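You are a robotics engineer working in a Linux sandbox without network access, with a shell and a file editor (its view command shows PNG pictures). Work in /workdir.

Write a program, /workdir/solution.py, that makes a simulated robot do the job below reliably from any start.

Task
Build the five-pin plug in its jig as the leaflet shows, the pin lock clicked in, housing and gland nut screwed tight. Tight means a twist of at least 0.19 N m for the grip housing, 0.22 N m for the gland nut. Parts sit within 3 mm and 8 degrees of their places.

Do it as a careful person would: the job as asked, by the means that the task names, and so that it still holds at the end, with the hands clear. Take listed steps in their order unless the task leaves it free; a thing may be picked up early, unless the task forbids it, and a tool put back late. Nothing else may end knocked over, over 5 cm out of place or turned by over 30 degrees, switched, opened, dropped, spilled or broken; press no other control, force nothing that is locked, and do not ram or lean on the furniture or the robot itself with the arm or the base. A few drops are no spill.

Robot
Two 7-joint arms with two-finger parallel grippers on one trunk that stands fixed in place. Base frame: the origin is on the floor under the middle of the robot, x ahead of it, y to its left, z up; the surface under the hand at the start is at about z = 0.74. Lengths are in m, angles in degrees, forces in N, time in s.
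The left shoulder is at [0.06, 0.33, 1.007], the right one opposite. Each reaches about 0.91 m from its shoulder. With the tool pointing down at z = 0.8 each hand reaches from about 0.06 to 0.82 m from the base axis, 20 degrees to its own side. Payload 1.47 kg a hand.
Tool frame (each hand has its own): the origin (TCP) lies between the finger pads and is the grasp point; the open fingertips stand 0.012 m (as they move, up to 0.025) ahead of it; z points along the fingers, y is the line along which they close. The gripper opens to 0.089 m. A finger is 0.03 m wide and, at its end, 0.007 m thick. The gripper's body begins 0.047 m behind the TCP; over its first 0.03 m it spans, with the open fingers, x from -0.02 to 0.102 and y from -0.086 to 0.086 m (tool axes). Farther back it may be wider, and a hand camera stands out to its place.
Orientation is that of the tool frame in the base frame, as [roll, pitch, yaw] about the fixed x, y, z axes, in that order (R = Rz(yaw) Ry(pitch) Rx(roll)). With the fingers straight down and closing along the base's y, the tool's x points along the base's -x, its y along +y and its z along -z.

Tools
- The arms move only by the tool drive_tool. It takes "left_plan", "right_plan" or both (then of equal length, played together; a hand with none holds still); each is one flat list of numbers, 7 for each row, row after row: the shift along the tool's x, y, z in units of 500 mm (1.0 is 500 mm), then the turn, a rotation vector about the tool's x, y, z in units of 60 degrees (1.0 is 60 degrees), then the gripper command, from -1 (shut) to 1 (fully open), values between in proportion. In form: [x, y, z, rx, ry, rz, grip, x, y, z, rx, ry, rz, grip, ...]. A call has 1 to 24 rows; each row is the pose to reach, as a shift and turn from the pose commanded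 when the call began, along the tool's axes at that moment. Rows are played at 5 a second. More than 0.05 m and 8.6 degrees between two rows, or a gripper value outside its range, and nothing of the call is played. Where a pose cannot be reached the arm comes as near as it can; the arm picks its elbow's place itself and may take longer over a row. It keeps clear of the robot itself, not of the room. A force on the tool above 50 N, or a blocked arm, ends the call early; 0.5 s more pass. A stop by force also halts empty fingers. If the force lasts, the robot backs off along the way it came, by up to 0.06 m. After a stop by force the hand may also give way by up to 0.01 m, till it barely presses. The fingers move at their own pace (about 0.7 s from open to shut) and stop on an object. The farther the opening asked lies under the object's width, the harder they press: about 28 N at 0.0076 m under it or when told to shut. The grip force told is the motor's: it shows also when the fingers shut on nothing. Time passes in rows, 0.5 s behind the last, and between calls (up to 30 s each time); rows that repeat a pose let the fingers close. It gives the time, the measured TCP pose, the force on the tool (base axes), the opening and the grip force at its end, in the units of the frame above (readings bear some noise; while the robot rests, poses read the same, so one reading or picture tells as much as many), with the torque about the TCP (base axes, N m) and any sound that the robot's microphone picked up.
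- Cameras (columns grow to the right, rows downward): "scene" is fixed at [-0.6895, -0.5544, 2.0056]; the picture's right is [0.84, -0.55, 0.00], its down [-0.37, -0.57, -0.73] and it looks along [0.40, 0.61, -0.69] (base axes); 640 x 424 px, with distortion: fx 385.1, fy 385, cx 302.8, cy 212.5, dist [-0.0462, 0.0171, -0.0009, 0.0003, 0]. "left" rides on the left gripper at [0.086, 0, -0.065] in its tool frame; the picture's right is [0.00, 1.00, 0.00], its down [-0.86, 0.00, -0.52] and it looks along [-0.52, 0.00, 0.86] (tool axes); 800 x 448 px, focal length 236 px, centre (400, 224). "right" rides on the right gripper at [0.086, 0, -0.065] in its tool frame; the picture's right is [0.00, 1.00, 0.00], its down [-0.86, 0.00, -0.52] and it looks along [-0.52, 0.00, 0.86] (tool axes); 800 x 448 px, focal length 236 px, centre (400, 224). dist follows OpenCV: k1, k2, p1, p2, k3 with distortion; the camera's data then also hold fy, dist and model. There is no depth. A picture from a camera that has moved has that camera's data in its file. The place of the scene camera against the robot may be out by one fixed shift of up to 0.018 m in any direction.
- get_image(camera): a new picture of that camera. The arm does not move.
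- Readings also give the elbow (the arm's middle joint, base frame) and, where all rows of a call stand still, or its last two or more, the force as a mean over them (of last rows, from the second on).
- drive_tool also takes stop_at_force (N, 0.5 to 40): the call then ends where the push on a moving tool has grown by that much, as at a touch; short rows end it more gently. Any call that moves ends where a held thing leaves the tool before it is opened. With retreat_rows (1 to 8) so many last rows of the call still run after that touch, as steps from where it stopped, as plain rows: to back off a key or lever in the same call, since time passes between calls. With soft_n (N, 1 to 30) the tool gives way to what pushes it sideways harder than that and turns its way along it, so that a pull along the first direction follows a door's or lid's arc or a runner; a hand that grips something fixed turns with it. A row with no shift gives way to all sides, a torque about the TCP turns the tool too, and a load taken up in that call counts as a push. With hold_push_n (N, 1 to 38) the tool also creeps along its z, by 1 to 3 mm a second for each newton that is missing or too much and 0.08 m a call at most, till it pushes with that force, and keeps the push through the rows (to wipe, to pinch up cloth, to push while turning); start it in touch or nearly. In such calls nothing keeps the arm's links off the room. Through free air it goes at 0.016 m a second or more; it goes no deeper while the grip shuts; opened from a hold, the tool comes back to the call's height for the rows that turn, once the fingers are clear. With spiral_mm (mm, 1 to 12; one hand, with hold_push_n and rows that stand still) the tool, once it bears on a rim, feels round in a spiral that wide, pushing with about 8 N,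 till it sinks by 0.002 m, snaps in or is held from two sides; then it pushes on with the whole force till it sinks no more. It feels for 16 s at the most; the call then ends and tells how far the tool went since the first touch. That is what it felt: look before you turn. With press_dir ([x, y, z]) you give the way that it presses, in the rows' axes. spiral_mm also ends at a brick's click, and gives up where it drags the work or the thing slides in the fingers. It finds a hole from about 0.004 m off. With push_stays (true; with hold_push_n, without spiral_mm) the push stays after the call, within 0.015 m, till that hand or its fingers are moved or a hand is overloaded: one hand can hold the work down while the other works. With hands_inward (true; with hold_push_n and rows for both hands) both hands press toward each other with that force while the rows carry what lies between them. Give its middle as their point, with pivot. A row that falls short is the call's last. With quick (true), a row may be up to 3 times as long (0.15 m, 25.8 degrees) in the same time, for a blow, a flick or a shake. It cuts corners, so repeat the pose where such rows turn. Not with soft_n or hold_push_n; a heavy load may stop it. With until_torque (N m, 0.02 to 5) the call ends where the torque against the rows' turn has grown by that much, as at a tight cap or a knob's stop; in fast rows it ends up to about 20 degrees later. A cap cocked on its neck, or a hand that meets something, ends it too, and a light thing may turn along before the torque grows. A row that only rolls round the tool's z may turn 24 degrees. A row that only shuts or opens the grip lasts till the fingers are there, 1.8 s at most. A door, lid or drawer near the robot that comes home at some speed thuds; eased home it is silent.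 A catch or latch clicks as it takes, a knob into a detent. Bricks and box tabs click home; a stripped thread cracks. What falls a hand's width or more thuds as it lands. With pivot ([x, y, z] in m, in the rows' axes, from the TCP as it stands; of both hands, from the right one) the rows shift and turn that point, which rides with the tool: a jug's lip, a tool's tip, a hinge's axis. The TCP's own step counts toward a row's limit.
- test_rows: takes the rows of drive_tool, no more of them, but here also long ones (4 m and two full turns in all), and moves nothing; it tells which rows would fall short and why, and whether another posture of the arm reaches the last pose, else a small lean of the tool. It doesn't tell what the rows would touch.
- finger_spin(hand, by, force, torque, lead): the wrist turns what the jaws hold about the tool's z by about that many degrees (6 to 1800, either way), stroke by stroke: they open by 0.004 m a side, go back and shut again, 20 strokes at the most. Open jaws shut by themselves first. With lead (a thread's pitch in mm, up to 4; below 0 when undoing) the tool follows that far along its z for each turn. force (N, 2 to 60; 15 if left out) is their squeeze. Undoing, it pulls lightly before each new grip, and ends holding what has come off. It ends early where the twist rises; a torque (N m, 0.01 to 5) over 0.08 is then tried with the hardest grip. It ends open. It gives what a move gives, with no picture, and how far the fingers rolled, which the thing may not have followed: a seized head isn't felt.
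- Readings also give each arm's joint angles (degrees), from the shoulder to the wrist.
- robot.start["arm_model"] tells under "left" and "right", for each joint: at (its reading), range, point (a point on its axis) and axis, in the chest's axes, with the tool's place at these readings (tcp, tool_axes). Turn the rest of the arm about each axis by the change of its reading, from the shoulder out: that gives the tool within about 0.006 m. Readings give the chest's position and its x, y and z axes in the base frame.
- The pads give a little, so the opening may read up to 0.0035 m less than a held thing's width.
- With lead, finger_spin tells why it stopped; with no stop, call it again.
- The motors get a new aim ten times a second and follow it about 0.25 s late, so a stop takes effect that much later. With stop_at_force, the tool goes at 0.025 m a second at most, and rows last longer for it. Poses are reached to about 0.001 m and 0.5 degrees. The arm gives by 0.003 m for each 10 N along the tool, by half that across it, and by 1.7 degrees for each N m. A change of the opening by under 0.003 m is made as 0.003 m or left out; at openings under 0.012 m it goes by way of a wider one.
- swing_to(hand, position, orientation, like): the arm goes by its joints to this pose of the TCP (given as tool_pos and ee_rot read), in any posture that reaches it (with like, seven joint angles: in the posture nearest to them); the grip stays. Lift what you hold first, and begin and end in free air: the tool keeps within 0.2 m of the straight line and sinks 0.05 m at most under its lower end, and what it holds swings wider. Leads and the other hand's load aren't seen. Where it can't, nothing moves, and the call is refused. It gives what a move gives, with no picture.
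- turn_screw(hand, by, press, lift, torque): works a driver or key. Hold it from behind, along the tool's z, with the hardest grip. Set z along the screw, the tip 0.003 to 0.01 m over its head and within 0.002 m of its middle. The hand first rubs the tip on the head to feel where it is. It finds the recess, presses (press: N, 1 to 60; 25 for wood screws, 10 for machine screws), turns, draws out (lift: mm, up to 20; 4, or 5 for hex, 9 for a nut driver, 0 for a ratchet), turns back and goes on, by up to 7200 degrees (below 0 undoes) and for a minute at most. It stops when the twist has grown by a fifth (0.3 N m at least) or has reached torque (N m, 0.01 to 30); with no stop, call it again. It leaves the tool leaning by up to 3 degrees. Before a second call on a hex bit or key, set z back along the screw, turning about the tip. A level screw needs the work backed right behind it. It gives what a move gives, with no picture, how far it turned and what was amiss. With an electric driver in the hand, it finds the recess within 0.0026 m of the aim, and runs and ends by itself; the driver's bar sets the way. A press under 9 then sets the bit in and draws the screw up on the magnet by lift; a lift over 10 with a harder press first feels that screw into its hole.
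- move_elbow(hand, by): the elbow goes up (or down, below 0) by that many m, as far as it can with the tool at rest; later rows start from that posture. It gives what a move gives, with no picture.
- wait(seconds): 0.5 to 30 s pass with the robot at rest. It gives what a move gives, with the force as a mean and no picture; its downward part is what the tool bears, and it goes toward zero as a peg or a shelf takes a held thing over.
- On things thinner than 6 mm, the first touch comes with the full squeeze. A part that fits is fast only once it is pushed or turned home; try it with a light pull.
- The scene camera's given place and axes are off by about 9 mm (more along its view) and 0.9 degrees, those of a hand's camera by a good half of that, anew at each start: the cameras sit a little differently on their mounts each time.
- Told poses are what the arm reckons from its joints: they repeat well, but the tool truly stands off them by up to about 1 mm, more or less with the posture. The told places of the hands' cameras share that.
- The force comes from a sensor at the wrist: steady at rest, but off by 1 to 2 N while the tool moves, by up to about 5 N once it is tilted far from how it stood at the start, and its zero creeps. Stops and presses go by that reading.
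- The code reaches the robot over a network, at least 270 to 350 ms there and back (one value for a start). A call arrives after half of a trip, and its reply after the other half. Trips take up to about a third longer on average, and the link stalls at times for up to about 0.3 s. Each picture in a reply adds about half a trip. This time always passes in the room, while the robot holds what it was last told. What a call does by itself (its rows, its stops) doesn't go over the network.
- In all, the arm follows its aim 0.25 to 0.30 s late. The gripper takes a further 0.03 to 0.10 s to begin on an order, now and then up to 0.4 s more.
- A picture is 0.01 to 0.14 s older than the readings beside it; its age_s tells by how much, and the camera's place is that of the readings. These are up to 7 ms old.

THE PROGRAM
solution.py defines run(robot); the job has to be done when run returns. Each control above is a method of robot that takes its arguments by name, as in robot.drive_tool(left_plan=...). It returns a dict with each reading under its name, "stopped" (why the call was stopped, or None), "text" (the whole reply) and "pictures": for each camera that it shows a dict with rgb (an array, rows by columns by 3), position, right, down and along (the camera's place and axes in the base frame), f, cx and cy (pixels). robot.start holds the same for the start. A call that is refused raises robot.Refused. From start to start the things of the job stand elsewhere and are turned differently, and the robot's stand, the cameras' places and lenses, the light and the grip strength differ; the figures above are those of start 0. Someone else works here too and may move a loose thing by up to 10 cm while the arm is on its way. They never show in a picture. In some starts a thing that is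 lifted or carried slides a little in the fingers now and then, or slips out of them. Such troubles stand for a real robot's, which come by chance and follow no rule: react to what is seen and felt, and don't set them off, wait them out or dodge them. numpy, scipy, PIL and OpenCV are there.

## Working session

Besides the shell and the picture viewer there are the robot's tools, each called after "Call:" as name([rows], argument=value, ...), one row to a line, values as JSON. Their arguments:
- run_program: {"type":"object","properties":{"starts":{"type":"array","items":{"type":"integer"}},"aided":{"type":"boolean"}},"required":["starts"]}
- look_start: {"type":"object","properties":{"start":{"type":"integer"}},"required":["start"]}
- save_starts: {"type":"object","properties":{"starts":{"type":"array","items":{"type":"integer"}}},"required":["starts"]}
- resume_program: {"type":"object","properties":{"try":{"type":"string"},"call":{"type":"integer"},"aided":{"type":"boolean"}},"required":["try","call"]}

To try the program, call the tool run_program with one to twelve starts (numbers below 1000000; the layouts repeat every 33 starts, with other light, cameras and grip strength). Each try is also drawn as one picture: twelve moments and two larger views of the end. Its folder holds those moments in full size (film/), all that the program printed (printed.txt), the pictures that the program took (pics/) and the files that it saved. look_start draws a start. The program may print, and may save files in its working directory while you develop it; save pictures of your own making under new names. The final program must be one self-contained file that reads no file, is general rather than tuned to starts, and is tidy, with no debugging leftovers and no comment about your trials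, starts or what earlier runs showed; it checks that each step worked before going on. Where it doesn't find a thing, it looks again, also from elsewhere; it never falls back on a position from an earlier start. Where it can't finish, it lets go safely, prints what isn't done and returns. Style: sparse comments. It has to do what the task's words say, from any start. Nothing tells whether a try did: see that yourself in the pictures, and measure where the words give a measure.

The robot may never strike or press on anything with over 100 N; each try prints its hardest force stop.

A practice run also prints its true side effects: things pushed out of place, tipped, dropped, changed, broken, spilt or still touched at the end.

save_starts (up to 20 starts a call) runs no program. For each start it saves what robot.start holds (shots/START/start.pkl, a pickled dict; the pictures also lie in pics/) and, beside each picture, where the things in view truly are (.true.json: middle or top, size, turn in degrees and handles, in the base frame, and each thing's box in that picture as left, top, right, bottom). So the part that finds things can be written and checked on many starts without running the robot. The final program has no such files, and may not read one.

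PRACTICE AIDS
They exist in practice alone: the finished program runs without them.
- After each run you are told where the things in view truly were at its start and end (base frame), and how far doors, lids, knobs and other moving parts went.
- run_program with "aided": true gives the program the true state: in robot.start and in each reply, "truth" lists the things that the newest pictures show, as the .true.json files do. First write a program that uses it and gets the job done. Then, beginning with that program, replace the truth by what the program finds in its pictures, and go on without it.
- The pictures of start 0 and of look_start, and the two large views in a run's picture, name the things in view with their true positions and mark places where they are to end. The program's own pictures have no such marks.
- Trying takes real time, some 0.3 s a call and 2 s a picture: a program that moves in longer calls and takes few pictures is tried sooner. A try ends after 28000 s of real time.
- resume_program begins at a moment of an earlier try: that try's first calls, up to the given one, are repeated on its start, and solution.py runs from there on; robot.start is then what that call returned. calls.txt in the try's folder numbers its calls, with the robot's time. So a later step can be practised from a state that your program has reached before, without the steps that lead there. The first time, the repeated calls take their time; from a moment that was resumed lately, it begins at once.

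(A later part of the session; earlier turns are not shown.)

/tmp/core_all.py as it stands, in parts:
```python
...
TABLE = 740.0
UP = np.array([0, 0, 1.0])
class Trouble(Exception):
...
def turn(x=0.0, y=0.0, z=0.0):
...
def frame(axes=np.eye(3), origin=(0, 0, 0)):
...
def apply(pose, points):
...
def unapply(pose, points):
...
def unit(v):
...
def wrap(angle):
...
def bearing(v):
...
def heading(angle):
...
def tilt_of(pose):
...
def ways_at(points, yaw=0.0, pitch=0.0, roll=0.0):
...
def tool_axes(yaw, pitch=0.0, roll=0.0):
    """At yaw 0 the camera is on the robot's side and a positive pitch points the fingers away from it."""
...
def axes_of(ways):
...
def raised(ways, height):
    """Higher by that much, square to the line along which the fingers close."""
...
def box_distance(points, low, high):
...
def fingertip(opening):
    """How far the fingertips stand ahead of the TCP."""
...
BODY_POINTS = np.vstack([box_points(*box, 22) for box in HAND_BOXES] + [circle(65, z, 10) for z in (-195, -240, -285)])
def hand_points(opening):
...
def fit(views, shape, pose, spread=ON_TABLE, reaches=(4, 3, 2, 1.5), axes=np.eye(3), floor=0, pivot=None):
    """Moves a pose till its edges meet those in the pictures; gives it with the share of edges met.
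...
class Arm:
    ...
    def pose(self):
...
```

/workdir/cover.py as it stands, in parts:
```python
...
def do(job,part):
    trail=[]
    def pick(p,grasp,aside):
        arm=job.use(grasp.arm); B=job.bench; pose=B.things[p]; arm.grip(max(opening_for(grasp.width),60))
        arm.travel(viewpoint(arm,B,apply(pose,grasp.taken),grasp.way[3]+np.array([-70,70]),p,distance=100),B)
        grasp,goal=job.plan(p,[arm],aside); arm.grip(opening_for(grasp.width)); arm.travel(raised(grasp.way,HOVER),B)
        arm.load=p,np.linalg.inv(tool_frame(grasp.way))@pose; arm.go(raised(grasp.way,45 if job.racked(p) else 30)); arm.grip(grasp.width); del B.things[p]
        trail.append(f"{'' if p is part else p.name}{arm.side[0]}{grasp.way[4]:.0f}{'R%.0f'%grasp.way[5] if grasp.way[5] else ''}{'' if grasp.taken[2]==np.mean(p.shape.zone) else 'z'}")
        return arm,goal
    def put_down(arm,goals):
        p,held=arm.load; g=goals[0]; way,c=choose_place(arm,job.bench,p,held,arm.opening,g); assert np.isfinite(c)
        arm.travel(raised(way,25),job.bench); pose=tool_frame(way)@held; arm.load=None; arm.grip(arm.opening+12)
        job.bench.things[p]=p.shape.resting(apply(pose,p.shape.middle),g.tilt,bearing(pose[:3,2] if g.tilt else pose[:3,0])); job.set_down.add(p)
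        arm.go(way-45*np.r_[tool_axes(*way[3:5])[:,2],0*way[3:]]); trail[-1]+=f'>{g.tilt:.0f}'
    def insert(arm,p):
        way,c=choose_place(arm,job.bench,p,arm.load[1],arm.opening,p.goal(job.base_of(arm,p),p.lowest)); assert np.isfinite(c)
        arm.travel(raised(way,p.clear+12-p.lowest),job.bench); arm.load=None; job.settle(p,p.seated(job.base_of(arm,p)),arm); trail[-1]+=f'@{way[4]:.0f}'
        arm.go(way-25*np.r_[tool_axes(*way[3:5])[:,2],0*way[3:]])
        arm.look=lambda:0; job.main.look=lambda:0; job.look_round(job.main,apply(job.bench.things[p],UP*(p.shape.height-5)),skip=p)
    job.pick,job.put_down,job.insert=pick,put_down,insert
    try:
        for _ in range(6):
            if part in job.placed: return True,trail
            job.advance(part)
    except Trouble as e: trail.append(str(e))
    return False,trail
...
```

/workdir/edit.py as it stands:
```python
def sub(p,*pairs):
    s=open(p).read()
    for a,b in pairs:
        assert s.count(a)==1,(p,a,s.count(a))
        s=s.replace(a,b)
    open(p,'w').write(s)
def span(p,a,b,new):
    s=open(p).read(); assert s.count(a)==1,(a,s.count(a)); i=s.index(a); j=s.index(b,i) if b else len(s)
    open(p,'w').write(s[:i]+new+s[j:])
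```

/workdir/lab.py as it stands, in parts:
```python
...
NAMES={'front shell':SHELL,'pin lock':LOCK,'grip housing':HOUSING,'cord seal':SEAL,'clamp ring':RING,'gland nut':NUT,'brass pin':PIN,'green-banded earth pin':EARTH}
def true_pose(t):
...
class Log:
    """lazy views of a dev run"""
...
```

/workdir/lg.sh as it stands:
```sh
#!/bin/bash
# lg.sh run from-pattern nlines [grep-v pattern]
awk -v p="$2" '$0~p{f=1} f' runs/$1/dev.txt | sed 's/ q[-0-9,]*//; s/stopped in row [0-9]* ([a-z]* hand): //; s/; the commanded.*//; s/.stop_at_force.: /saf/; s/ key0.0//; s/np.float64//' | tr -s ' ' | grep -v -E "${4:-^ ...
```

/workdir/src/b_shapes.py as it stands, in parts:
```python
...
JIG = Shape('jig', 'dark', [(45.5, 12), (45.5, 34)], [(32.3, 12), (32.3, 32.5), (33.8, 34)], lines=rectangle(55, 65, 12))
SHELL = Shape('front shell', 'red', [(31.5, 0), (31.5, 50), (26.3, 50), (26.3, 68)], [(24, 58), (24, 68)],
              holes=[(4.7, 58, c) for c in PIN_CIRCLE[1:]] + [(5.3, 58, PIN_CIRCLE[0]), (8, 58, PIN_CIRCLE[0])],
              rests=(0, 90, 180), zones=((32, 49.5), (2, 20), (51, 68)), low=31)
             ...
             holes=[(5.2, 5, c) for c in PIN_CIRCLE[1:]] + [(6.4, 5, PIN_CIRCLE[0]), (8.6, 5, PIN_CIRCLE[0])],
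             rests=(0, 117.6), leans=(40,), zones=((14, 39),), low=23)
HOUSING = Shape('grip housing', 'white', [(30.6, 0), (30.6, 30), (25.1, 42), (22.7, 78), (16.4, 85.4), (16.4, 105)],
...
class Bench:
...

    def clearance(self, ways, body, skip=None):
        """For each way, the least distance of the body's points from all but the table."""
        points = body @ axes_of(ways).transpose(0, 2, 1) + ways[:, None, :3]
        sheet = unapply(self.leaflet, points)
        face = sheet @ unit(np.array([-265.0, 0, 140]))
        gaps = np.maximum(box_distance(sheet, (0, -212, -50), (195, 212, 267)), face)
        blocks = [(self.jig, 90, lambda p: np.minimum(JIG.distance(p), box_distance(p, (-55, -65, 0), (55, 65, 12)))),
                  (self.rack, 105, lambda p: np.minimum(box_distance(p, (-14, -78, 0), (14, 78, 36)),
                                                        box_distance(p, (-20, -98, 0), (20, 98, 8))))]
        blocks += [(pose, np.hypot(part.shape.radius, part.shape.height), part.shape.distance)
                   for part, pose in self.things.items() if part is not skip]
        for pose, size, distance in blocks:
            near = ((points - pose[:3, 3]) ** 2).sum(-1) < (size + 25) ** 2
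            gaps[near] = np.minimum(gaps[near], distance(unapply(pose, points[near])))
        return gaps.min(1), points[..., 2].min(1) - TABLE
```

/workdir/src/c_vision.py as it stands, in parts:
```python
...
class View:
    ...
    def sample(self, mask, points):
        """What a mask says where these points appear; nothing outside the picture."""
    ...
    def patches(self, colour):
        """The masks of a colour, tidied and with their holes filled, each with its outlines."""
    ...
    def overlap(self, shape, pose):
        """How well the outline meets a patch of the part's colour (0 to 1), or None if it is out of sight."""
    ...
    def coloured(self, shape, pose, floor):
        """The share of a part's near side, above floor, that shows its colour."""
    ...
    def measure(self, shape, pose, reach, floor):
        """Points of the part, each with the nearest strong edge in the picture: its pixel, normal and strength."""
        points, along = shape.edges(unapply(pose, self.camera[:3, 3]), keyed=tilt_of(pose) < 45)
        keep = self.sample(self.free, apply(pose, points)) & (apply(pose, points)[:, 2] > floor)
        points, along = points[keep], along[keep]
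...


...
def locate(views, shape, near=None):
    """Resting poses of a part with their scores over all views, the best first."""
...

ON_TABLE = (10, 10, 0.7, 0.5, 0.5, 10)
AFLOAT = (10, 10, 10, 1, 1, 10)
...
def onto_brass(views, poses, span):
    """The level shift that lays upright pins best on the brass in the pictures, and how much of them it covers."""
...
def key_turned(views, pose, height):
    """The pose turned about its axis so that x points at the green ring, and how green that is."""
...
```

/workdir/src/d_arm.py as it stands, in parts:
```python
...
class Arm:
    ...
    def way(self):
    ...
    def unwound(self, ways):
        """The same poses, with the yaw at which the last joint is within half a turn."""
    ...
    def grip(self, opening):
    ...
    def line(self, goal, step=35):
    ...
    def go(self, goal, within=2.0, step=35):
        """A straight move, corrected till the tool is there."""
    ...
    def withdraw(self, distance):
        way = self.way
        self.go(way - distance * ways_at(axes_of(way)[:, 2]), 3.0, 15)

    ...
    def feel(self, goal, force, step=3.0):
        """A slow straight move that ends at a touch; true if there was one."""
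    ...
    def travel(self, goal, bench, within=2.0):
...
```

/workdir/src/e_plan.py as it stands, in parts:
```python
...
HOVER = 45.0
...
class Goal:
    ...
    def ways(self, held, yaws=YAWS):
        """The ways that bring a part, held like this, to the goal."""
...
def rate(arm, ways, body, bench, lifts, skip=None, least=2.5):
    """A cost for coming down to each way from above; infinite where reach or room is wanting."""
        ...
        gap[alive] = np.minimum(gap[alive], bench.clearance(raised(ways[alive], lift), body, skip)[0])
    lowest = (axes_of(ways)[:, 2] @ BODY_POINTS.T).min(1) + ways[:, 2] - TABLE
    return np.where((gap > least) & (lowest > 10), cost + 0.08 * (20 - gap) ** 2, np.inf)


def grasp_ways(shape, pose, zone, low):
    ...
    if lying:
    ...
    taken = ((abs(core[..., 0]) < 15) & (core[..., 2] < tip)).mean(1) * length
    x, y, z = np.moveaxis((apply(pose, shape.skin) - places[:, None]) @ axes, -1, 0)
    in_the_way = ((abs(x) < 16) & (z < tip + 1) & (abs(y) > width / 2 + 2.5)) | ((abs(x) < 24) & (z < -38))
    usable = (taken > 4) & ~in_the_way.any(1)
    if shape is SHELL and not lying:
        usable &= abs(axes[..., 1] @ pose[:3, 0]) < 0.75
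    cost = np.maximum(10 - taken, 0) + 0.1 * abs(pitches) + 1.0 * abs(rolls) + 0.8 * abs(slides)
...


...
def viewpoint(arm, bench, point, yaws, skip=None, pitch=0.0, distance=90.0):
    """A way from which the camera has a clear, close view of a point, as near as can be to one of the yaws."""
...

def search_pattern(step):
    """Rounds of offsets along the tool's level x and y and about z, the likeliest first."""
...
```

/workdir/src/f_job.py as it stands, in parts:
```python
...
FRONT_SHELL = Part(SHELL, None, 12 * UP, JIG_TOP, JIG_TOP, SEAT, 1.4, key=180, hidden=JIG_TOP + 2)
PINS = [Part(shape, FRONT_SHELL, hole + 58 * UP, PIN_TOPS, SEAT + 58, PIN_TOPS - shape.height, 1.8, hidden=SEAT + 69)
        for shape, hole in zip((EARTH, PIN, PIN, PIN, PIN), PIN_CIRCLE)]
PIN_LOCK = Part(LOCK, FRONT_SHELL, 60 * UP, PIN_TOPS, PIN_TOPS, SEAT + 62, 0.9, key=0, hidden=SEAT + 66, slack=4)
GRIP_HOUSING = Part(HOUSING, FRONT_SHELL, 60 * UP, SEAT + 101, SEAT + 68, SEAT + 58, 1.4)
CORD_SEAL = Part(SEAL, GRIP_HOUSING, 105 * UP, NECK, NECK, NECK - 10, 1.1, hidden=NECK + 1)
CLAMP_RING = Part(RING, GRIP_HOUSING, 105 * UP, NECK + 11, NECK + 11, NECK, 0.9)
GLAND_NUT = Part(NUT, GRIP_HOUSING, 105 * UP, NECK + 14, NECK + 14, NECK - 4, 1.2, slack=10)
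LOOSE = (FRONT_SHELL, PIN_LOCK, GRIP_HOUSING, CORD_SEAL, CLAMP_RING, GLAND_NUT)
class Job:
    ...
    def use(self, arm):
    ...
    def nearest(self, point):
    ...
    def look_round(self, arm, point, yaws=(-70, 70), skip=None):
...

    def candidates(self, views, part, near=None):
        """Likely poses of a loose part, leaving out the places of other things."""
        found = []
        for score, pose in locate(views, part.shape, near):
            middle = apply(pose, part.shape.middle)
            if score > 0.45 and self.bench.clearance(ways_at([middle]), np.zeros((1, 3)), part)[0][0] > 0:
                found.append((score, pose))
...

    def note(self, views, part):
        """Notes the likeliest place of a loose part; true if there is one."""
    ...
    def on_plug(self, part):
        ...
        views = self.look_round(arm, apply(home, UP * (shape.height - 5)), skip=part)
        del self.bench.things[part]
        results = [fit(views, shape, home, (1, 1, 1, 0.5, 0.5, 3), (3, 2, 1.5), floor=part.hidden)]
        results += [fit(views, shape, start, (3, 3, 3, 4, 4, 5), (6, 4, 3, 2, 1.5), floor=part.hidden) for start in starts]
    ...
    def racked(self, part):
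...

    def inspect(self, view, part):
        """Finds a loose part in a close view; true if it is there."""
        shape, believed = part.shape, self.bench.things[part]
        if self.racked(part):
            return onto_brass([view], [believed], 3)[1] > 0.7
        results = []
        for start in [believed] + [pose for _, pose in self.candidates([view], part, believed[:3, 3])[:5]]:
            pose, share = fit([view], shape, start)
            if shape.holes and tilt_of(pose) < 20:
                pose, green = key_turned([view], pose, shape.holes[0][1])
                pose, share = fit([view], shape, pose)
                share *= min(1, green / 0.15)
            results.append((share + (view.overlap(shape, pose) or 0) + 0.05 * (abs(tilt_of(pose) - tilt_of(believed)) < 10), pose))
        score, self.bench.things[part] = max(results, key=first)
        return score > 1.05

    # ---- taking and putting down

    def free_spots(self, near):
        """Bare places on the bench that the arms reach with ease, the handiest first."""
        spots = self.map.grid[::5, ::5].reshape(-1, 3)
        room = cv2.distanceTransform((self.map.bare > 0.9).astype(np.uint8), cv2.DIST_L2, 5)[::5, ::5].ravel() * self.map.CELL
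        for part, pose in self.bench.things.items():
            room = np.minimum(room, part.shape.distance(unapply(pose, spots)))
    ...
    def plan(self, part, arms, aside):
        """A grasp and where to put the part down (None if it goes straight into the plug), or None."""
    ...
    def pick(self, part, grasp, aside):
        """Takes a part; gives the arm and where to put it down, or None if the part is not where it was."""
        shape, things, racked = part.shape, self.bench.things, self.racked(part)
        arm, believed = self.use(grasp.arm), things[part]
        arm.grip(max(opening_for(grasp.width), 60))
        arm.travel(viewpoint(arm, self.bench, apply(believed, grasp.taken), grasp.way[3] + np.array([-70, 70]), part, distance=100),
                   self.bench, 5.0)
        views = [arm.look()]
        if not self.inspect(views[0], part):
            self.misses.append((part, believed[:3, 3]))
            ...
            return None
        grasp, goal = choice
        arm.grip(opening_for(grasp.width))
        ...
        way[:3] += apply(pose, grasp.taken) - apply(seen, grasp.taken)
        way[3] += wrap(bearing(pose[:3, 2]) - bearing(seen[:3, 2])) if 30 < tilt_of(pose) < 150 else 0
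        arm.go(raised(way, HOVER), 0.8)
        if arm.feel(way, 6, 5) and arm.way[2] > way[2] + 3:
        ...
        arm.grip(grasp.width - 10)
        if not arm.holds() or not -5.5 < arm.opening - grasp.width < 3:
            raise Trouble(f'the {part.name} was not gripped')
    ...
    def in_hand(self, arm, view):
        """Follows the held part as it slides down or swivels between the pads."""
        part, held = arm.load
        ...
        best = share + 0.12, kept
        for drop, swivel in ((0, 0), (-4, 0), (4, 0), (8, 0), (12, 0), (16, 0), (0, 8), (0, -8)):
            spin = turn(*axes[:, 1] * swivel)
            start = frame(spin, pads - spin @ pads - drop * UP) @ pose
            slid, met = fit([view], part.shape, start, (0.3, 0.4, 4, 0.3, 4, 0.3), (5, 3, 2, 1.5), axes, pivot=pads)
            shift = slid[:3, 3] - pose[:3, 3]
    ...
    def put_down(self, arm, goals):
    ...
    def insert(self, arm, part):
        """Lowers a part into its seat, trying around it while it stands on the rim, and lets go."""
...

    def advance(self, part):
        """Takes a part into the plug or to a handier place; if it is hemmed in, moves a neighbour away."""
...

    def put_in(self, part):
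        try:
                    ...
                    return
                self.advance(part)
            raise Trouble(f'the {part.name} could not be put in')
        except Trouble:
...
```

View /workdir/v/m.png

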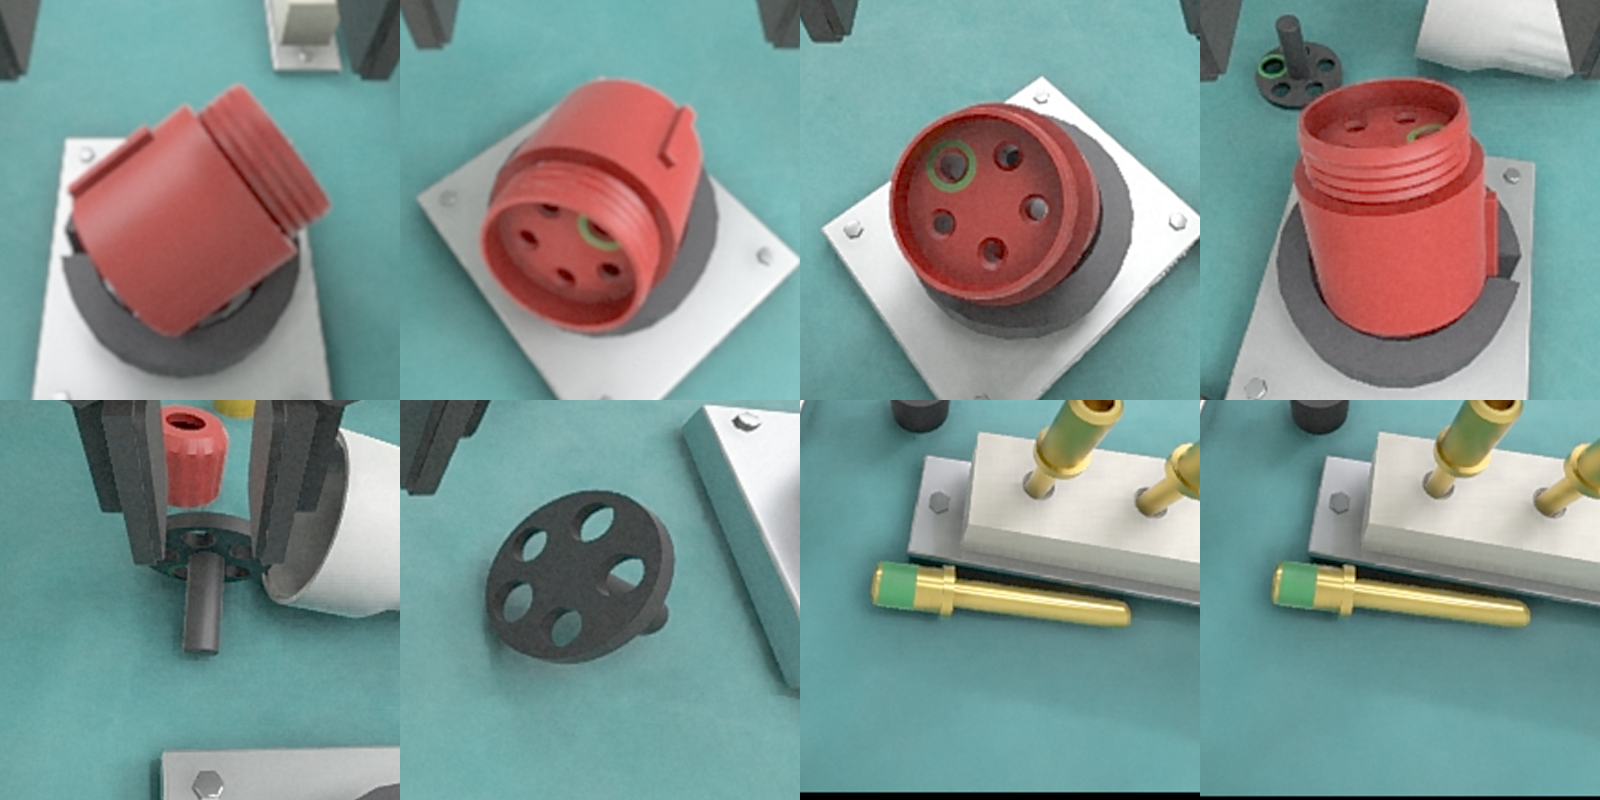

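```bash
cd /workdir; ./lg.sh 028_start8 'LANDED front' 400 'fit (cord|clamp)|colour' | grep -A22 'pick front shell' | cut -c1-170| head -24; ./lg.sh 028_start5 'LANDED front' 400 'colour' | grep -B14 'does not reach' | cut -c1-170
```

```text
 > t187.3 pick front shell [536. -71. 740.] tilt 0
 . t194.5 l drive n14 [ 360.6 580.5 1049.2 -139.8 0.3 0. ] F[0.5, -0.4, 0.0] Mz-0.01 w88.9 g0.1 
 . t195.9 r drive n2 [ 359.5 -579.8 1048.7 -219.8 -0.2 0. ] F[-0.1, 0.3, 0.3] Mz0.01 w76.6 g0.0 
 . t200.4 r drive n18 [536.6 -78.4 881.2 -90. 0.1 0. ] F[0.0, 0.2, 0.4] Mz0.01 w76.6 g0.1 
 fit front shell v1 #34 share 0.71 at [537.1 -71.4 741. ] moved [ 0.6 -0.2 1. ] tilt 0.2 x-1.6 err[-0.2 0.3 1. ] key-130.6 truetilt 0
 fit front shell v1 #34 share 0.85 at [537.2 -71.3 741.4] moved [-0. 0.2 0.4] tilt 0.4 x128.9 err[-0.2 0.4 1.4] key-0.1 truetilt 0
 fit front shell v1 #34 share 0.70 at [537.1 -71.4 741. ] moved [0.3 0.8 1. ] tilt 0.2 x-1.7 err[-0.2 0.3 1. ] key-130.7 truetilt 0
 fit front shell v1 #34 share 0.85 at [537.2 -71.3 741.4] moved [-0. 0.1 0.5] tilt 0.4 x128.9 err[-0.2 0.4 1.4] key-0.1 truetilt 0
 fit front shell v1 #34 share 0.42 at [536.5 -65.8 807.8] moved [-0.4 -0.1 -0.2] tilt 178.9 x-172.0 err[-1.1 5.2 -0.2] key59.0 truetilt 0
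 fit front shell v1 #34 share 0.32 at [ 539.6 -107.2 771.4] moved [ 1.7 -0.4 -0.2] tilt 90.2 x-88.9 err[ 1.1 -1.6 -2.7] key142.1 truetilt 0
 grasp front shell: ('right', array([ 537. , -71.1, 792.6, -190. , 0. , 0. ]), (4.5), array([ 630., -100., 752.]), 0.0) 0.7s
 . t202.9 r drive n2 [536.1 -78.3 881.4 -90.1 -0. 0. ] F[0.0, 0.1, 0.1] Mz0.01 w76.6 g0.1 
 . t206.5 r drive n14 [ 536.8 -70. 838.4 -190.1 0.1 0. ] F[-0.3, -0.2, 0.2] Mz0.01 w76.6 g0.0 
 fit front shell v2 #35 share 0.86 at [537. -71.5 740.8] moved [-0. -0.2 -0.6] tilt 0.2 x129.0 err[-0.2 0.2 0.8] key-0.0 truetilt 0
 fit front shell v1 #35 share 0.87 at [537. -71.5 740.8] moved [ 0. 0. -0.] tilt 0.2 x129.0 err[-0.2 0.2 0.8] key-0.0 truetilt 0
 . t208.0 r drive n1 [ 536.7 -71.2 837.2 -189.9 0.1 0. ] F[-0.1, 0.1, 0.1] Mz0.01 w76.6 g0.0 
 . t210.9 r drive n10 {saf6} [ 536.3 -70.6 792.6 -189.9 0.1 0. ] F[-0.1, 0.2, 0.2] Mz0.01 w76.6 g0.0 
 . t212.6 r drive n2 [ 536.4 -70.7 793.1 -189.9 0.1 0. ] F[-0.1, -0.6, 0.9] Mz0.01 w62.6 g26.0 
 . t214.0 r drive n3 [ 536.8 -71.2 823. -190. 0.1 0. ] F[-0.1, 0.1, -0.7] Mz0.01 w62.6 g25.8 
 > t214.0 insert front shell
 . t215.3 r drive n2 [ 536.1 -70.6 867.7 -189.9 0.1 0. ] F[-0.1, 0.2, -0.6] Mz0.01 w62.6 g25.5 
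 . t217.6 r drive n7 [ 628.7 -99. 838.3 -139. -0. 0. ] F[-0.1, 0.3, -0.5] Mz0.01 w62.3 g24.5 
 > INHAND front shell slid=False before err[-0.1 0.6 1.2] key-4.4 truetilt 0 after err[0. 0.8 1.1] key-4.3 truetilt 0 d[ 0.2 -0. 0.1] r-0.1 shares 0.56 0.54
--
 . t284.6 r drive n10 {saf6} [ 634.8 -9.5 806.3 -229.9 25.1 0. ] F[-0.2, -0.5, 0.1] Mz-0.04 w76.8 g0.0 
 . t286.3 r drive n2 [ 635.8 -10.2 807.9 -230. 25. 0. ] F[0.8, -2.5, 2.4] Mz-0.07 w64.1 g27.9 
 . t287.8 r drive n3 [ 635. -9.6 836.6 -229.9 25. 0. ] F[0.0, -0.3, -1.0] Mz-0.02 w62.3 g24.5 
 > t287.8 put_down front shell
 . t289.7 r drive n3 [ 573.1 -43.9 866.5 -229.9 25.1 0. ] F[-0.1, -0.3, -0.8] Mz-0.02 w62.3 g24.6 
 . t293.4 r drive n13 [ 468.6 32.4 802. -251.6 -65.4 0. ] F[0.2, 0.0, -0.5] Mz-0.02 w62.3 g24.6 
 > INHAND front shell slid=True before err[ 8.1 -20.4 -1.6] key59.3 truetilt 68 after err[ 8.6 -20.4 -7.1] key59.4 truetilt 68 d[-4.9 -0.5 2.4] r-8.7 shares 0.12 0.28
 . t295.5 r drive n2 [ 468. 33.4 791.7 -251.8 -74.1 0. ] F[-0.2, 0.4, -0.3] Mz0.0 w62.3 g24.4 
 . t297.7 r drive n8 {saf3} [ 468.1 33.3 778.5 -251.8 -74.1 0. ] F[0.3, 0.2, -0.3] Mz-0.02 w62.3 g24.3 TOUCH
 . t299.2 r drive n2 [ 468. 33.4 778.6 -251.8 -74.1 0. ] F[-0.1, 0.1, 0.2] Mz0.01 w74.8 g0.1 
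 . t301.0 r drive n4 [ 459.6 53.8 784.5 -251.7 -74. 0. ] F[0.1, -0.1, 0.1] Mz-0.02 w74.8 g0.1 
 . t302.1 r drive n2 [ 458.6 54.6 784.4 -251.6 -74. 0. ] F[0.1, 0.0, 0.2] Mz-0.02 w74.8 g0.0 
 . t303.3 r drive n2 [ 458.7 55.3 784.7 -251.5 -73.9 0. ] F[0.1, -0.1, -0.1] Mz-0.02 w74.8 g0.1 
 . t304.4 r drive n2 [ 458.5 55.9 785. -251.4 -73.9 0. ] F[0.0, 0.1, 0.1] Mz-0.01 w74.8 g0.1 
!!! While putting in the front shell: the right arm does not reach its goal
```

```bash
cd /workdir; grep -h "INHAND \(front\|pin lock\)" runs/02[3-8]*/dev.txt | grep -o "INHAND [a-z]*\|after err[^t]*truetilt [0-9]*" | paste - - | sed 's/after err.*key//' | awk '$5<5{printf "%s:%s ",substr($2,1,1),$3}'; echo; ./lg.sh 028_start5 'LANDED pin lock' 400 'colour|^ \. ' | grep -B3 -A12 -m1 'pick pin lock' | cut -c1-170;  ./lg.sh 028_start5 'LANDED pin lock' 900 'colour|^ \. ' | grep -A3 -m1 'pick grip' | cut -c1-170
```

```text
f:0.2 p:1.2 f:-3.0 f:-0.8 p:0.4 f:-0.3 f:0.6 p:-0.7 f:-0.6 f:-0.0 f:0.4 p:0.3 f:0.2 p:0.2 f:-0.2 p:0.6 f:-0.4 p:3.9 p:3.1 f:0.3 p:-0.1 f:-0.1 p:0.1 f:0.1 f:-0.2 f:0.6 p:0.6 f:-0.0 p:-0.9 f:0.4 p:0.0 p:0.1 f:-0.1 p:-0.7 f:0.1 p:0.9 f:-0.0 f:-0.2 p:-0.3 f:0.0 p:0.3 f:0.1 p:1.1 f:-144.9 f:0.0 p:-0.3 f:-0.2 f:-54.9 f:-0.2 f:-4.3 f:-6.2 f:-6.0 f:-0.2 p:0.1 
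 > ONPLUG pin lock False NOT PLACED
 > t925.0 survey 
 grasp pin lock: ('right', array([ 672.5, -108.2, 770.5, -100. , 25. , 0. ]), (34.0), array([ 523., -268., 755.]), 40) 0.2s
 > t960.6 pick pin lock [ 667. -136. 763.] tilt 118
 fit pin lock v1 #116 share 0.84 at [ 667.3 -136.8 763.2] moved [-1.8 -0.3 -0.2] tilt 117.8 x-94.7 err[-0.3 0.4 0.1] key-98.7 truetilt 118
 grasp pin lock: ('right', array([ 673.2, -105.4, 771.3, -94.7, 10. , -8. ]), (45.4), array([ 526., -291., 755.]), 40) 0.1s
 fit pin lock v2 #117 share 0.82 at [ 668.1 -136.6 764.4] moved [0.8 0.1 1.1] tilt 117.9 x-94.7 err[0.5 0.6 1.3] key-98.7 truetilt 118
 fit pin lock v1 #117 share 0.85 at [ 668.1 -136.6 764.4] moved [ 0. -0. -0.] tilt 117.9 x-94.7 err[0.5 0.6 1.3] key-98.7 truetilt 118
!!! While putting in the pin lock: the fingers met something above the pin lock
 > t985.9 recover 
 > t987.9 put_in =========== pin lock
 > t987.9 on_plug pin lock
 fit pin lock v2 #119 share 0.52 at [629.7 0.4 813.4] moved [ 0.3 -0.5 -0.6] tilt 0.6 x178.7 err[-41.5 120.3 78.9] key27.5 truetilt 118
 fit pin lock v2 #119 share 0.50 at [629.3 0.7 813.9] moved [ 0.5 -0.6 -0.1] tilt 2.1 x176.5 err[-41.3 120.1 79.4] key117.1 truetilt 118
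 fit pin lock v2 #119 share 0.58 at [629.2 0.4 817.4] moved [-0.3 1. -0.6] tilt 3.9 x-179.7 err[-42.1 121.7 82.9] key-85.2 truetilt 118
 fit pin lock v2 #119 share 0.50 at [629.5 0.5 819.4] moved [-0.5 0.4 -2.6] tilt 3.0 x-179.0 err[-42.3 121.1 84.9] key-45.3 truetilt 118
 > t1047.5 pick grip housing [ 637. -138. 775.] tilt 99
 fit grip housing v1 #129 share 0.67 at [ 637.8 -140.5 776. ] moved [ 1.1 -0.7 0.8] tilt 99.5 x-1.5 err[ 1.1 -0.2 1.4] key22.5 truetilt 99
 fit grip housing v1 #129 share 0.67 at [ 637.8 -140.5 776. ] moved [ 1.4 -0.7 0.8] tilt 99.5 x-1.5 err[ 1.1 -0.2 1.4] key22.5 truetilt 99
 fit grip housing v1 #129 share 0.29 at [ 631.5 -116.8 775. ] moved [ 0.2 -1.7 -0.1] tilt 99.3 x17.4 err[-3. 6.7 0.5] key41.4 truetilt 99
```

```bash
cd /workdir; cat > t8.py <<'E'
from lab import *
import os
for r in sorted(glob.glob('runs/02[5-8]*/log.pkl')):
    V=Log(r.split('/')[1]); out=[]
    for i,e in enumerate(V.E):
        F=e.get('fits',[])
        if e['tag']=='insert' and len(F)>8 and F[0][0] in('front shell','pin lock') and tilt_of(F[0][1])<20:
            v=V[i]; shape=NAMES[F[0][0]]; t=[t for t in v.truth if t['name']==shape.name]
            if not t: continue
            tp=true_pose(t[0]); pose=F[0][1]; yaw=bearing(v.tool[:3,1])-90; axes=tool_axes(yaw); pads=apply(v.tool,UP*(fingertip(v.opening)-7))
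            o=f"{shape.name[0]} {wrap(bearing(pose[:3,0])-bearing(tp[:3,0])):.1f}>"
            for extra in (0,4,-4):
                p,s=fit([v],shape,pose@frame(turn(z=extra)),(0.3,0.4,0.5,0.3,0.4,4),(2.5,1.5,1.5),axes,pivot=pads)
                o+=f"{wrap(bearing(p[:3,0])-bearing(tp[:3,0])):.1f}({s:.2f}) "
            out.append(o)
    print(r[5:-8],' | '.join(out))
E
python t8.py
```

```text
025_start1 f -0.4>-0.3(0.72) -0.1(0.71) -0.4(0.74)  | p 3.9>1.4(0.83) 1.5(0.83) 1.2(0.83)  | p 3.1>1.4(0.80) 1.6(0.79) 1.2(0.81) 
025_start15 f 0.3>0.9(0.69) 1.0(0.68) 0.8(0.70)  | p -0.1>0.6(0.79) 0.8(0.79) -0.8(0.77) 
025_start5 f -0.1>-0.3(0.73) -0.0(0.71) -0.5(0.72)  | p 0.1>0.3(0.70) 0.4(0.69) 0.3(0.71) 
025_start6 f -0.2>-0.0(0.76) 0.2(0.76) -0.4(0.74) 
025_start8 f 0.6>0.8(0.75) 1.0(0.75) 0.3(0.74)  | p 0.6>0.4(0.81) 0.6(0.81) 0.2(0.80) 
025_start9 f -0.0>0.6(0.61) 0.8(0.61) 0.4(0.61)  | p -0.9>-0.5(0.69) 0.3(0.71) -1.1(0.71) 
027_start15 f 0.4>0.9(0.74) 1.1(0.72) 0.7(0.75)  | p 0.0>0.1(0.79) 0.3(0.79) 0.0(0.79)  | p 0.1>0.7(0.79) 0.9(0.82) 0.6(0.79) 
027_start2 f -0.1>-0.3(0.71) -0.1(0.74) -0.6(0.73)  | p -0.7>-0.6(0.77) -0.6(0.76) -0.7(0.77) 
027_start24 f 0.1>0.1(0.76) 0.3(0.76) -0.1(0.77)  | p 0.9>0.9(0.77) 1.1(0.78) 0.8(0.77) 
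027_start6 f -0.2>0.3(0.76) 0.7(0.74) -0.1(0.75)  | p -0.3>0.2(0.81) 0.3(0.80) 0.0(0.79) 
027_start63 f 0.0>0.2(0.73) 0.4(0.73) 0.1(0.75)  | p 0.3>0.6(0.80) 0.5(0.80) 0.2(0.75) 
027_start7 f 0.1>0.0(0.68) 0.2(0.68) -0.1(0.69)  | p 1.1>1.4(0.76) 1.5(0.77) 1.2(0.75) 
028_start0 
028_start1 f 0.0>0.1(0.74) 0.3(0.75) -0.1(0.75)  | p -0.3>1.0(0.80) 1.1(0.79) -0.5(0.78) 
028_start5 f -0.2>-0.1(0.74) 0.1(0.73) -0.3(0.74)  | f -0.2>0.0(0.74) 0.2(0.74) -0.1(0.74) 
028_start8 f -4.3>0.1(0.74) 0.6(0.75) -8.5(0.60)  | f -6.4>-5.5(0.30) -3.0(0.33) -9.9(0.27)  | f -6.2>-8.0(0.49) 0.1(0.62) -9.0(0.49)  | f -0.2>-0.0(0.73) 0.3(0.71) -0.4(0.71)  | p 0.1>0.6(0.79) 0.6(0.80) 0.5(0.79) 
```

```bash
cd /workdir; cat > /tmp/e.py <<'E'
import sys; sys.path.insert(0,'/workdir')
from edit import *
sub('src/b_shapes.py',("leans=(40,), zones=((14, 39),)","leans=(40,), zones=((14, 39), (0, 5))"))
sub('src/c_vision.py',
("keyed=tilt_of(pose) < 45","keyed=tilt_of(pose) < 20"),
("ON_TABLE = (10,",'''def tumbled(views, shape, centre, span):
    """Poses in any attitude, within span of a point, in which a part lies best on its colour in all views."""
    random = np.random.default_rng(0)
    maps = [cv2.GaussianBlur(np.float32(view.masks[shape.colour][0]), (0, 0), 2) for view in views]

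    def poses(x):
        axes = Rotation.from_rotvec(x[:, 3:]).as_matrix()
        return axes, x[:, :3] - axes @ shape.middle

    def cover(points):
        return np.prod([view.sample(colour, points).mean(-1) for view, colour in zip(views, maps)], axis=0)

    def score(x):
        axes, feet = poses(x)
        return cover(shape.skin @ axes.transpose(0, 2, 1) + feet[:, None])

    places = centre + span * random.uniform(-1, 1, (40000, 3))
    places = places[np.argsort(-cover(places[:, None]))[:1500]]
    swarm = np.c_[places, Rotation.random(len(places), random).as_rotvec()]
    swarm = swarm[np.argsort(-score(swarm))[:40]]
    for scale in np.geomspace(1, 0.08, 14):
        tries = swarm[:, None] + scale * random.normal(size=(1, 24, 6)) * [6, 6, 6, 0.3, 0.3, 0.3] * np.sign(np.arange(24))[:, None]
        swarm = tries[np.arange(len(swarm)), score(tries.reshape(-1, 6)).reshape(len(swarm), -1).argmax(1)]
    found = []
    for i in np.argsort(-score(swarm)):
        pose = frame(*(column[0] for column in poses(swarm[i:i + 1])))
        if all(pose[:3, 2] @ other[:3, 2] < 0.94 for other in found):
            found += [pose, pose @ frame(turn(x=180), 2 * shape.middle)]
    return found[:10]


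ON_TABLE = (10,'''))
sub('src/d_arm.py',
("        self.go(way - distance * ways_at(axes_of(way)[:, 2]), 3.0, 15)","        self.line(way - distance * ways_at(axes_of(way)[:, 2]), 15)"))
sub('src/e_plan.py',
("""    lowest = (axes_of(ways)[:, 2] @ BODY_POINTS.T).min(1) + ways[:, 2] - TABLE
    return np.where((gap > least) & (lowest > 10), cost""",
"""    lowest = (axes_of(ways)[:, 2] @ body.T - 10 * (body[:, 2] < -42)).min(1) + ways[:, 2] - TABLE
    return np.where((gap > least) & (lowest > 0), cost"""),
("30 < tilt_of(pose) < 150\n    heights","8 < tilt_of(pose) < 170\n    heights"),
("""    x, y, z = np.moveaxis((apply(pose, shape.skin) - places[:, None]) @ axes, -1, 0)
    in_the_way = ((abs(x) < 16) & (z < tip + 1) & (abs(y) > width / 2 + 2.5)) | ((abs(x) < 24) & (z < -38))
    usable = (taken > 4) & ~in_the_way.any(1)
    if shape is SHELL and not lying:
""","""    usable = taken > 4
    for lift, gap in ((0, 2.5), (10, 4), (20, 4), (32, 4)):
        x, y, z = np.moveaxis((apply(pose, shape.skin) - (places + lift * up)[:, None]) @ axes, -1, 0)
        usable &= ~(((abs(x) < 17) & (z < tip + 1) & (abs(y) > width / 2 + gap)) | ((abs(x) < 24) & (z < -38))).any(1)
    if shape is SHELL and tilt_of(pose) < 20:
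"""),
("def search_pattern(step):",'''def choose_push(arms, bench, part):
    """A hand and two ways between which its shut fingers sweep a part toward the open, or None."""
    skin = apply(bench.things[part], part.shape.skin)
    best, body = (np.inf, None), hand_points(0)
    for angle in np.arange(0, 360, 15.0):
        ahead = heading(angle)
        room = np.array([bench.gaps(skin + shift * ahead, part) for shift in (0, 12, 25, 50)]).clip(max=30)
        gain = room[-1].mean() - room[0].mean()
        if gain < 2 or room.min() < min(room[0].min(), 0) - 3:
            continue
        yaws, pitches, sides, backs = np.array(list(itertools.product((0, 90, 180, 270), (0, 20, -20), (0, 11, -11), (21, 36)))).T
        middle = skin.mean(0)
        places = middle + np.outer(((skin - middle) @ ahead).min() - backs, ahead) + np.outer(sides, heading(angle + 90))
        axes = tool_axes(angle + yaws, pitches)
        places[:, 2] = TABLE + 2 + 15 * abs(axes[:, 2, 0])
        for arm in arms:
            starts = arm.unwound(ways_at(places - fingertip(0) * axes[..., 2], angle + yaws, pitches))
            stroke = ways_at(np.outer(backs + 35, ahead))
            costs = rate(arm, starts, body, bench, (0, 20, HOVER), least=1.5) + 0.2 * (abs(pitches) + abs(sides) + backs) - 4 * gain
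            for share in (0.35, 0.7, 1):
                costs += rate(arm, starts + share * stroke, body, bench, (0,), part, least=1.5) / 3
            i = costs.argmin()
            best = min(best, (costs[i], (arm, starts[i], starts[i] + stroke[i])), key=first)
    return best[1]


def search_pattern(step):'''))
span('src/b_shapes.py',"    def clearance(self",None,'''    def gaps(self, points, skip=None):
        """The distance of each point from all but the table; exact only when near."""
        sheet = unapply(self.leaflet, points)
        face = sheet @ unit(np.array([-265.0, 0, 140]))
        gaps = np.maximum(box_distance(sheet, (0, -212, -50), (195, 212, 267)), face)
        blocks = [(self.jig, 90, lambda p: np.minimum(JIG.distance(p), box_distance(p, (-55, -65, 0), (55, 65, 12)))),
                  (self.rack, 105, lambda p: np.minimum(box_distance(p, (-14, -78, 0), (14, 78, 36)),
                                                        box_distance(p, (-20, -98, 0), (20, 98, 8))))]
        blocks += [(pose, np.hypot(part.shape.radius, part.shape.height), part.shape.distance)
                   for part, pose in self.things.items() if part is not skip]
        for pose, size, distance in blocks:
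            near = ((points - pose[:3, 3]) ** 2).sum(-1) < (size + 30) ** 2
            gaps[near] = np.minimum(gaps[near], distance(unapply(pose, points[near])))
        return gaps

    def clearance(self, ways, body, skip=None):
        """For each way, how far the body's points keep from the things and from the table."""
        points = body @ axes_of(ways).transpose(0, 2, 1) + ways[:, None, :3]
        return self.gaps(points, skip).min(1), points[..., 2].min(1) - TABLE
''')
F='src/f_job.py'
span(F,"    def candidates(self","    def note(self",'''    def candidates(self, views, part, near=None):
        """Likely poses of a loose part, leaving out the places of other things."""
        return [(score, pose) for score, pose in locate(views, part.shape, near)
                if score > 0.45 and self.bench.gaps(apply(pose, part.shape.middle[None]), part)[0] > 0]

''')
span(F,"    def inspect(self","    # ---- taking",'''    def inspect(self, view, part):
        """Finds a loose part anew in a close view, or forgets its place; true if it is where it was thought to be."""
        shape, believed = part.shape, self.bench.things[part]
        if self.racked(part):
            found, pose = onto_brass([view], [believed], 3)[1] > 0.7, believed
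        else:
            results = []
            for start in [believed] + [pose for _, pose in self.candidates([view], part, believed[:3, 3])[:5]]:
                pose, share = fit([view], shape, start)
                if shape.holes and tilt_of(pose) < 20:
                    pose, green = key_turned([view], pose, shape.holes[0][1])
                    pose, share = fit([view], shape, pose)
                    share *= min(1, green / 0.15)
                results.append((share + (view.overlap(shape, pose) or 0) + 0.05 * (pose[:3, 2] @ believed[:3, 2] > 0.98), pose))
            score, pose = max(results, key=first)
            found = score > 1.05
        self.bench.things[part] = pose
        if not found:
            self.misses.append((part, self.bench.things.pop(part)[:3, 3]))
            self.misses.append((part, believed[:3, 3]))
        return found and np.linalg.norm(pose[:3, 3] - believed[:3, 3]) < 15 and pose[:3, 2] @ believed[:3, 2] > 0.94

''')
sub(F,("""            self.misses.append((part, self.bench.things.pop(part)[:3, 3]))
""","""            del self.bench.things[part]
"""))
span(F,"        if not self.inspect(views[0], part):","        grasp, goal = choice",'''        choice = self.inspect(views[0], part) and self.plan(part, [arm], aside)
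        if not choice:
            return None
        seen = things[part]
''')
sub(F,("        arm, believed = self.use(grasp.arm), things[part]\n","        arm, point = self.use(grasp.arm), apply(things[part], grasp.taken)\n"),
("""viewpoint(arm, self.bench, apply(believed, grasp.taken), grasp.way[3] + np.array([-70, 70]), part, distance=100),
                   self.bench, 5.0)""","""viewpoint(arm, self.bench, point, grasp.way[3] + np.array([-70, 70]), part, distance=100), self.bench, 5.0)"""),
("-5.5 < arm.opening - grasp.width < 3","-5.5 < arm.opening - grasp.width < 5"),
("""        for drop, swivel in ((0, 0), (-4, 0), (4, 0), (8, 0), (12, 0), (16, 0), (0, 8), (0, -8)):
            spin = turn(*axes[:, 1] * swivel)
""","""        keyed = part.key is not None and tilt_of(pose) < 20
        changes = [(drop, 0, 0) for drop in range(-4, 17, 4)] + [(0, 8, 0), (0, -8, 0)] + [(0, 0, 5), (0, 0, -5)] * keyed
        for drop, swivel, twist in changes:
            spin = turn(*axes @ [0, swivel, twist])
"""),
("(0.3, 0.4, 4, 0.3, 4, 0.3), (5, 3","(0.3, 0.4, 4, 0.3, 4, 4 if keyed else 0.3), (5, 3"),
("as it slides down or swivels between","as it slides down, swivels or rolls between"))
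span(F,"    def advance(self","    def put_in(self",'''    def move(self, part, aside=False):
        """Takes a part into the plug or to a handier place; false if no hand can get at it."""
        choice = self.plan(part, self.arms, aside)
        if choice:
            arm, goal = self.pick(part, choice[0], aside) or (None, None)
            if goal:
                self.put_down(arm, [goal])
            elif arm:
                self.insert(arm, part)
        return bool(choice)

    def make_room(self, part):
        """Frees a hemmed-in part by taking a neighbour away, or else by pushing it into the open."""
        things = self.bench.things
        middle = apply(things[part], part.shape.middle)
        if not self.inspect(self.look_round(self.nearest(middle), middle, (0,), part)[0], part) or self.move(part):
            return
        gaps = {other: other.shape.distance(unapply(things[other], middle)) for other in LOOSE
                if other in things and other is not part and other not in self.placed}
        near = {other: things.pop(other) for other in sorted(gaps, key=gaps.get) if gaps[other] < 110}
        to_blame = near and self.plan(part, self.arms, False)
        things.update(near)
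        if to_blame and any(self.move(other, aside=True) for other in near):
            return
        on_table = apply(things[part], part.shape.skin)[:, 2].min() < TABLE + 4
        push = on_table and choose_push(self.arms, self.bench, part)
        if not push:
            raise Trouble(f'the {part.name} cannot be reached')
        arm, start, end = push
        self.use(arm).grip(0)
        arm.travel(raised(start, HOVER), self.bench, 0.8)
        del things[part]
        if arm.feel(start, 4, 5) and arm.way[2] > start[2] + 2:
            raise Trouble(f'the fingers met something beside the {part.name}')
        arm.feel(end, 8, 4)
        arm.line(arm.way + 0.15 * (start - end))
        arm.line(raised(arm.way, part.shape.height + 10), 15)

''')
sub(F,("                self.advance(part)\n","                if not self.move(part):\n                    self.make_room(part)\n"))
E
python /tmp/e.py; sed -i 's/job.advance(part)/job.move(part) or job.make_room(part)/' cover.py
cat > t9.py <<'E'
from lab import *
ORDER=[FRONT_SHELL,*PINS,PIN_LOCK,GRIP_HOUSING,CORD_SEAL,CLAMP_RING,GLAND_NUT]
def tumb(views,part,home):
    shape=part.shape; t=time.time(); c=apply(home,shape.middle); c[2]=part.entry+shape.radius
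    res=[]
    for st in tumbled(views,shape,c,np.array([55,55,30])):
        p,s=fit(views,shape,st,(4,4,4,8,8,8),(6,4,3,2,1.5))
        ov=[v.overlap(shape,p) or 0 for v in views]
        res.append((s+min(ov),s,min(ov),min(v.coloured(shape,p,0) for v in views),p))
    return max(res,key=first),time.time()-t
if __name__=='__main__':
  for run,i in (('028_start0',25),('028_start5',26)):
    V=Log(run); k,_,_,home=V[i].on_plug; (m,s,o,c,p),t=tumb([V[i-1],V[i]],ORDER[k],home)
    print(run,np.round([s,o,c],2),apply(p,SHELL.middle),round(tilt_of(p)),round(bearing(p[:3,2])),round(t,1))
  for run in sys.argv[1:]:
    V=Log(run)
    for i,e in enumerate(V.E):
        if 'on_plug' in e:
            k,r,pl,home=e['on_plug']; out=''
            for kk in [k]+([k+1] if pl and k<10 else []):
                P=ORDER[kk]; (m,s,o,c,p),t=tumb([V[i-1],V[i]],P,home)
                out+=f"   {P.name[:9]:9} {'PRES' if kk==k and r else 'abs '} {s:.2f} {o:.2f} {c:.2f} z{apply(p,P.shape.middle)[2]:.0f} t{tilt_of(p):3.0f}"
            print(out)
E
python t9.py 028_start1
```

```text
028_start0 [0.33 0.85 1.  ] [633.17 102.82 786.3 ] 86 30 0.5
028_start5 [0.46 0.76 1.  ] [626.07  -8.6  776.62] 165 177 0.5
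   front she abs  0.31 0.25 0.09 z819 t172
   front she PRES 0.57 0.83 1.00 z775 t170   earth pin abs  0.53 0.18 0.05 z795 t150
   earth pin abs  0.51 0.19 0.13 z791 t157
   earth pin PRES 0.52 0.55 0.60 z799 t 12   brass pin abs  0.53 0.60 0.64 z800 t  7
   brass pin PRES 0.51 0.58 1.00 z811 t  8   brass pin abs  0.51 0.58 1.00 z811 t  8
   brass pin abs  0.49 0.56 0.97 z813 t 12
   brass pin abs  0.56 0.47 0.96 z803 t171
   brass pin PRES 0.47 0.56 0.96 z812 t 11   brass pin abs  0.47 0.56 0.96 z812 t 11
   brass pin PRES 0.46 0.55 1.00 z812 t 12   brass pin abs  0.46 0.55 1.00 z812 t 12
   brass pin PRES 0.54 0.45 0.89 z796 t 10   pin lock  abs  0.60 0.00 0.00 z912 t156
   pin lock  abs  0.49 0.00 0.00 z923 t153
   pin lock  PRES 0.62 0.46 0.45 z813 t178   grip hous abs  0.36 0.30 0.40 z783 t 33
   grip hous abs  0.37 0.34 0.46 z786 t 24
   grip hous abs  0.35 0.37 0.42 z790 t 82
   grip hous PRES 0.36 0.56 0.53 z799 t152   cord seal abs  0.43 0.52 0.62 z906 t 69
   cord seal PRES 0.72 0.87 0.81 z908 t174   clamp rin abs  0.40 0.00 0.00 z894 t 66
   clamp rin abs  0.26 0.00 0.00 z972 t107
   clamp rin PRES 0.77 0.96 1.00 z914 t  2   gland nut abs  0.32 0.06 0.10 z897 t 93
   gland nut abs  0.27 0.04 0.04 z930 t 59
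   gland nut PRES 0.35 0.89 0.90 z919 t 19
```

```bash
cd /workdir; cat > /tmp/e.py <<'E'
import sys; sys.path.insert(0,'/workdir')
from edit import *
span('src/c_vision.py',"def tumbled(","ON_TABLE = (10,",'''def tumbled(views, shape, centre, span):
    """Poses in any attitude, within span of a point, in which a part best fills patches of its colour in all views."""
    random = np.random.default_rng(0)
    masks = [np.float32(view.patches(shape.colour)[0][0]) for view in views]
    maps = [cv2.GaussianBlur(mask, (0, 0), 1.5) - 0.8 * cv2.GaussianBlur(mask, (0, 0), 7) for mask in masks]

    def score(x):
        points = (shape.skin - shape.middle) @ Rotation.from_rotvec(x[:, 3:]).as_matrix().transpose(0, 2, 1) + x[:, None, :3]
        return sum(view.sample(reward, points).mean(1) for view, reward in zip(views, maps))

    swarm = np.c_[centre + span * random.uniform(-1, 1, (12000, 3)), Rotation.random(12000, random).as_rotvec()]
    for count, scale in zip(np.geomspace(150, 25, 16).astype(int), np.geomspace(1, 0.1, 16)):
        steps = scale * random.normal(size=(20, 6)) * [6, 6, 6, 0.3, 0.3, 0.3]
        tries = swarm[np.argsort(-score(swarm))[:count], None] + steps - steps[0]
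        swarm = tries[np.arange(count), score(tries.reshape(-1, 6)).reshape(count, -1).argmax(1)]
    found = []
    for x in swarm:
        pose = frame(Rotation.from_rotvec(x[3:]).as_matrix(), x[:3])
        if all(abs(pose[:3, 2] @ other[:3, 2]) < 0.96 for other in found):
            found += [pose @ frame(turn(x=flip)) @ frame(origin=-shape.middle) for flip in (0, 180)]
    return found[:12]


''')
E
python /tmp/e.py; python t9.py 028_start1
```

```text
028_start0 [0.6  0.95 1.  ] [636.98 104.06 796.07] 67 29 0.8
028_start5 [0.44 0.88 1.  ] [632.74  -9.   795.02] 23 -66 0.6
   front she abs  0.24 0.18 0.47 z837 t 52
   front she PRES 0.63 0.89 0.95 z777 t178   earth pin abs  0.45 0.07 0.19 z815 t 22
   earth pin abs  0.53 0.06 0.15 z817 t153
   earth pin PRES 0.60 0.51 0.47 z791 t 18   brass pin abs  0.53 0.50 0.46 z790 t 17
   brass pin PRES 0.57 0.50 0.86 z794 t 23   brass pin abs  0.57 0.50 0.86 z794 t 23
   brass pin abs  0.52 0.54 0.79 z798 t 13
   brass pin abs  0.51 0.48 0.88 z798 t 16
   brass pin PRES 0.58 0.51 0.69 z795 t  8   brass pin abs  0.58 0.51 0.69 z795 t  8
   brass pin PRES 0.52 0.55 0.79 z798 t 10   brass pin abs  0.52 0.55 0.79 z798 t 10
   brass pin PRES 0.53 0.54 0.89 z799 t 16   pin lock  abs  0.38 0.22 0.42 z812 t 44
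   pin lock  abs  0.30 0.25 0.41 z842 t 78
   pin lock  PRES 0.51 0.46 0.55 z808 t127   grip hous abs  0.16 0.59 0.45 z906 t 71
   grip hous abs  0.42 0.26 0.39 z790 t 32
   grip hous abs  0.46 0.24 0.39 z796 t 33
   grip hous PRES 0.68 0.67 0.97 z862 t  0   cord seal abs  0.54 0.47 0.60 z900 t104
   cord seal PRES 0.69 0.86 0.85 z908 t177   clamp rin abs  0.28 0.00 0.00 z892 t 99
   clamp rin abs  0.40 0.00 0.00 z904 t109
   clamp rin PRES 0.53 0.91 1.00 z913 t169   gland nut abs  0.35 0.00 0.00 z909 t172
   gland nut abs  0.38 0.02 0.00 z911 t 83
   gland nut PRES 0.54 0.95 1.00 z913 t180
```

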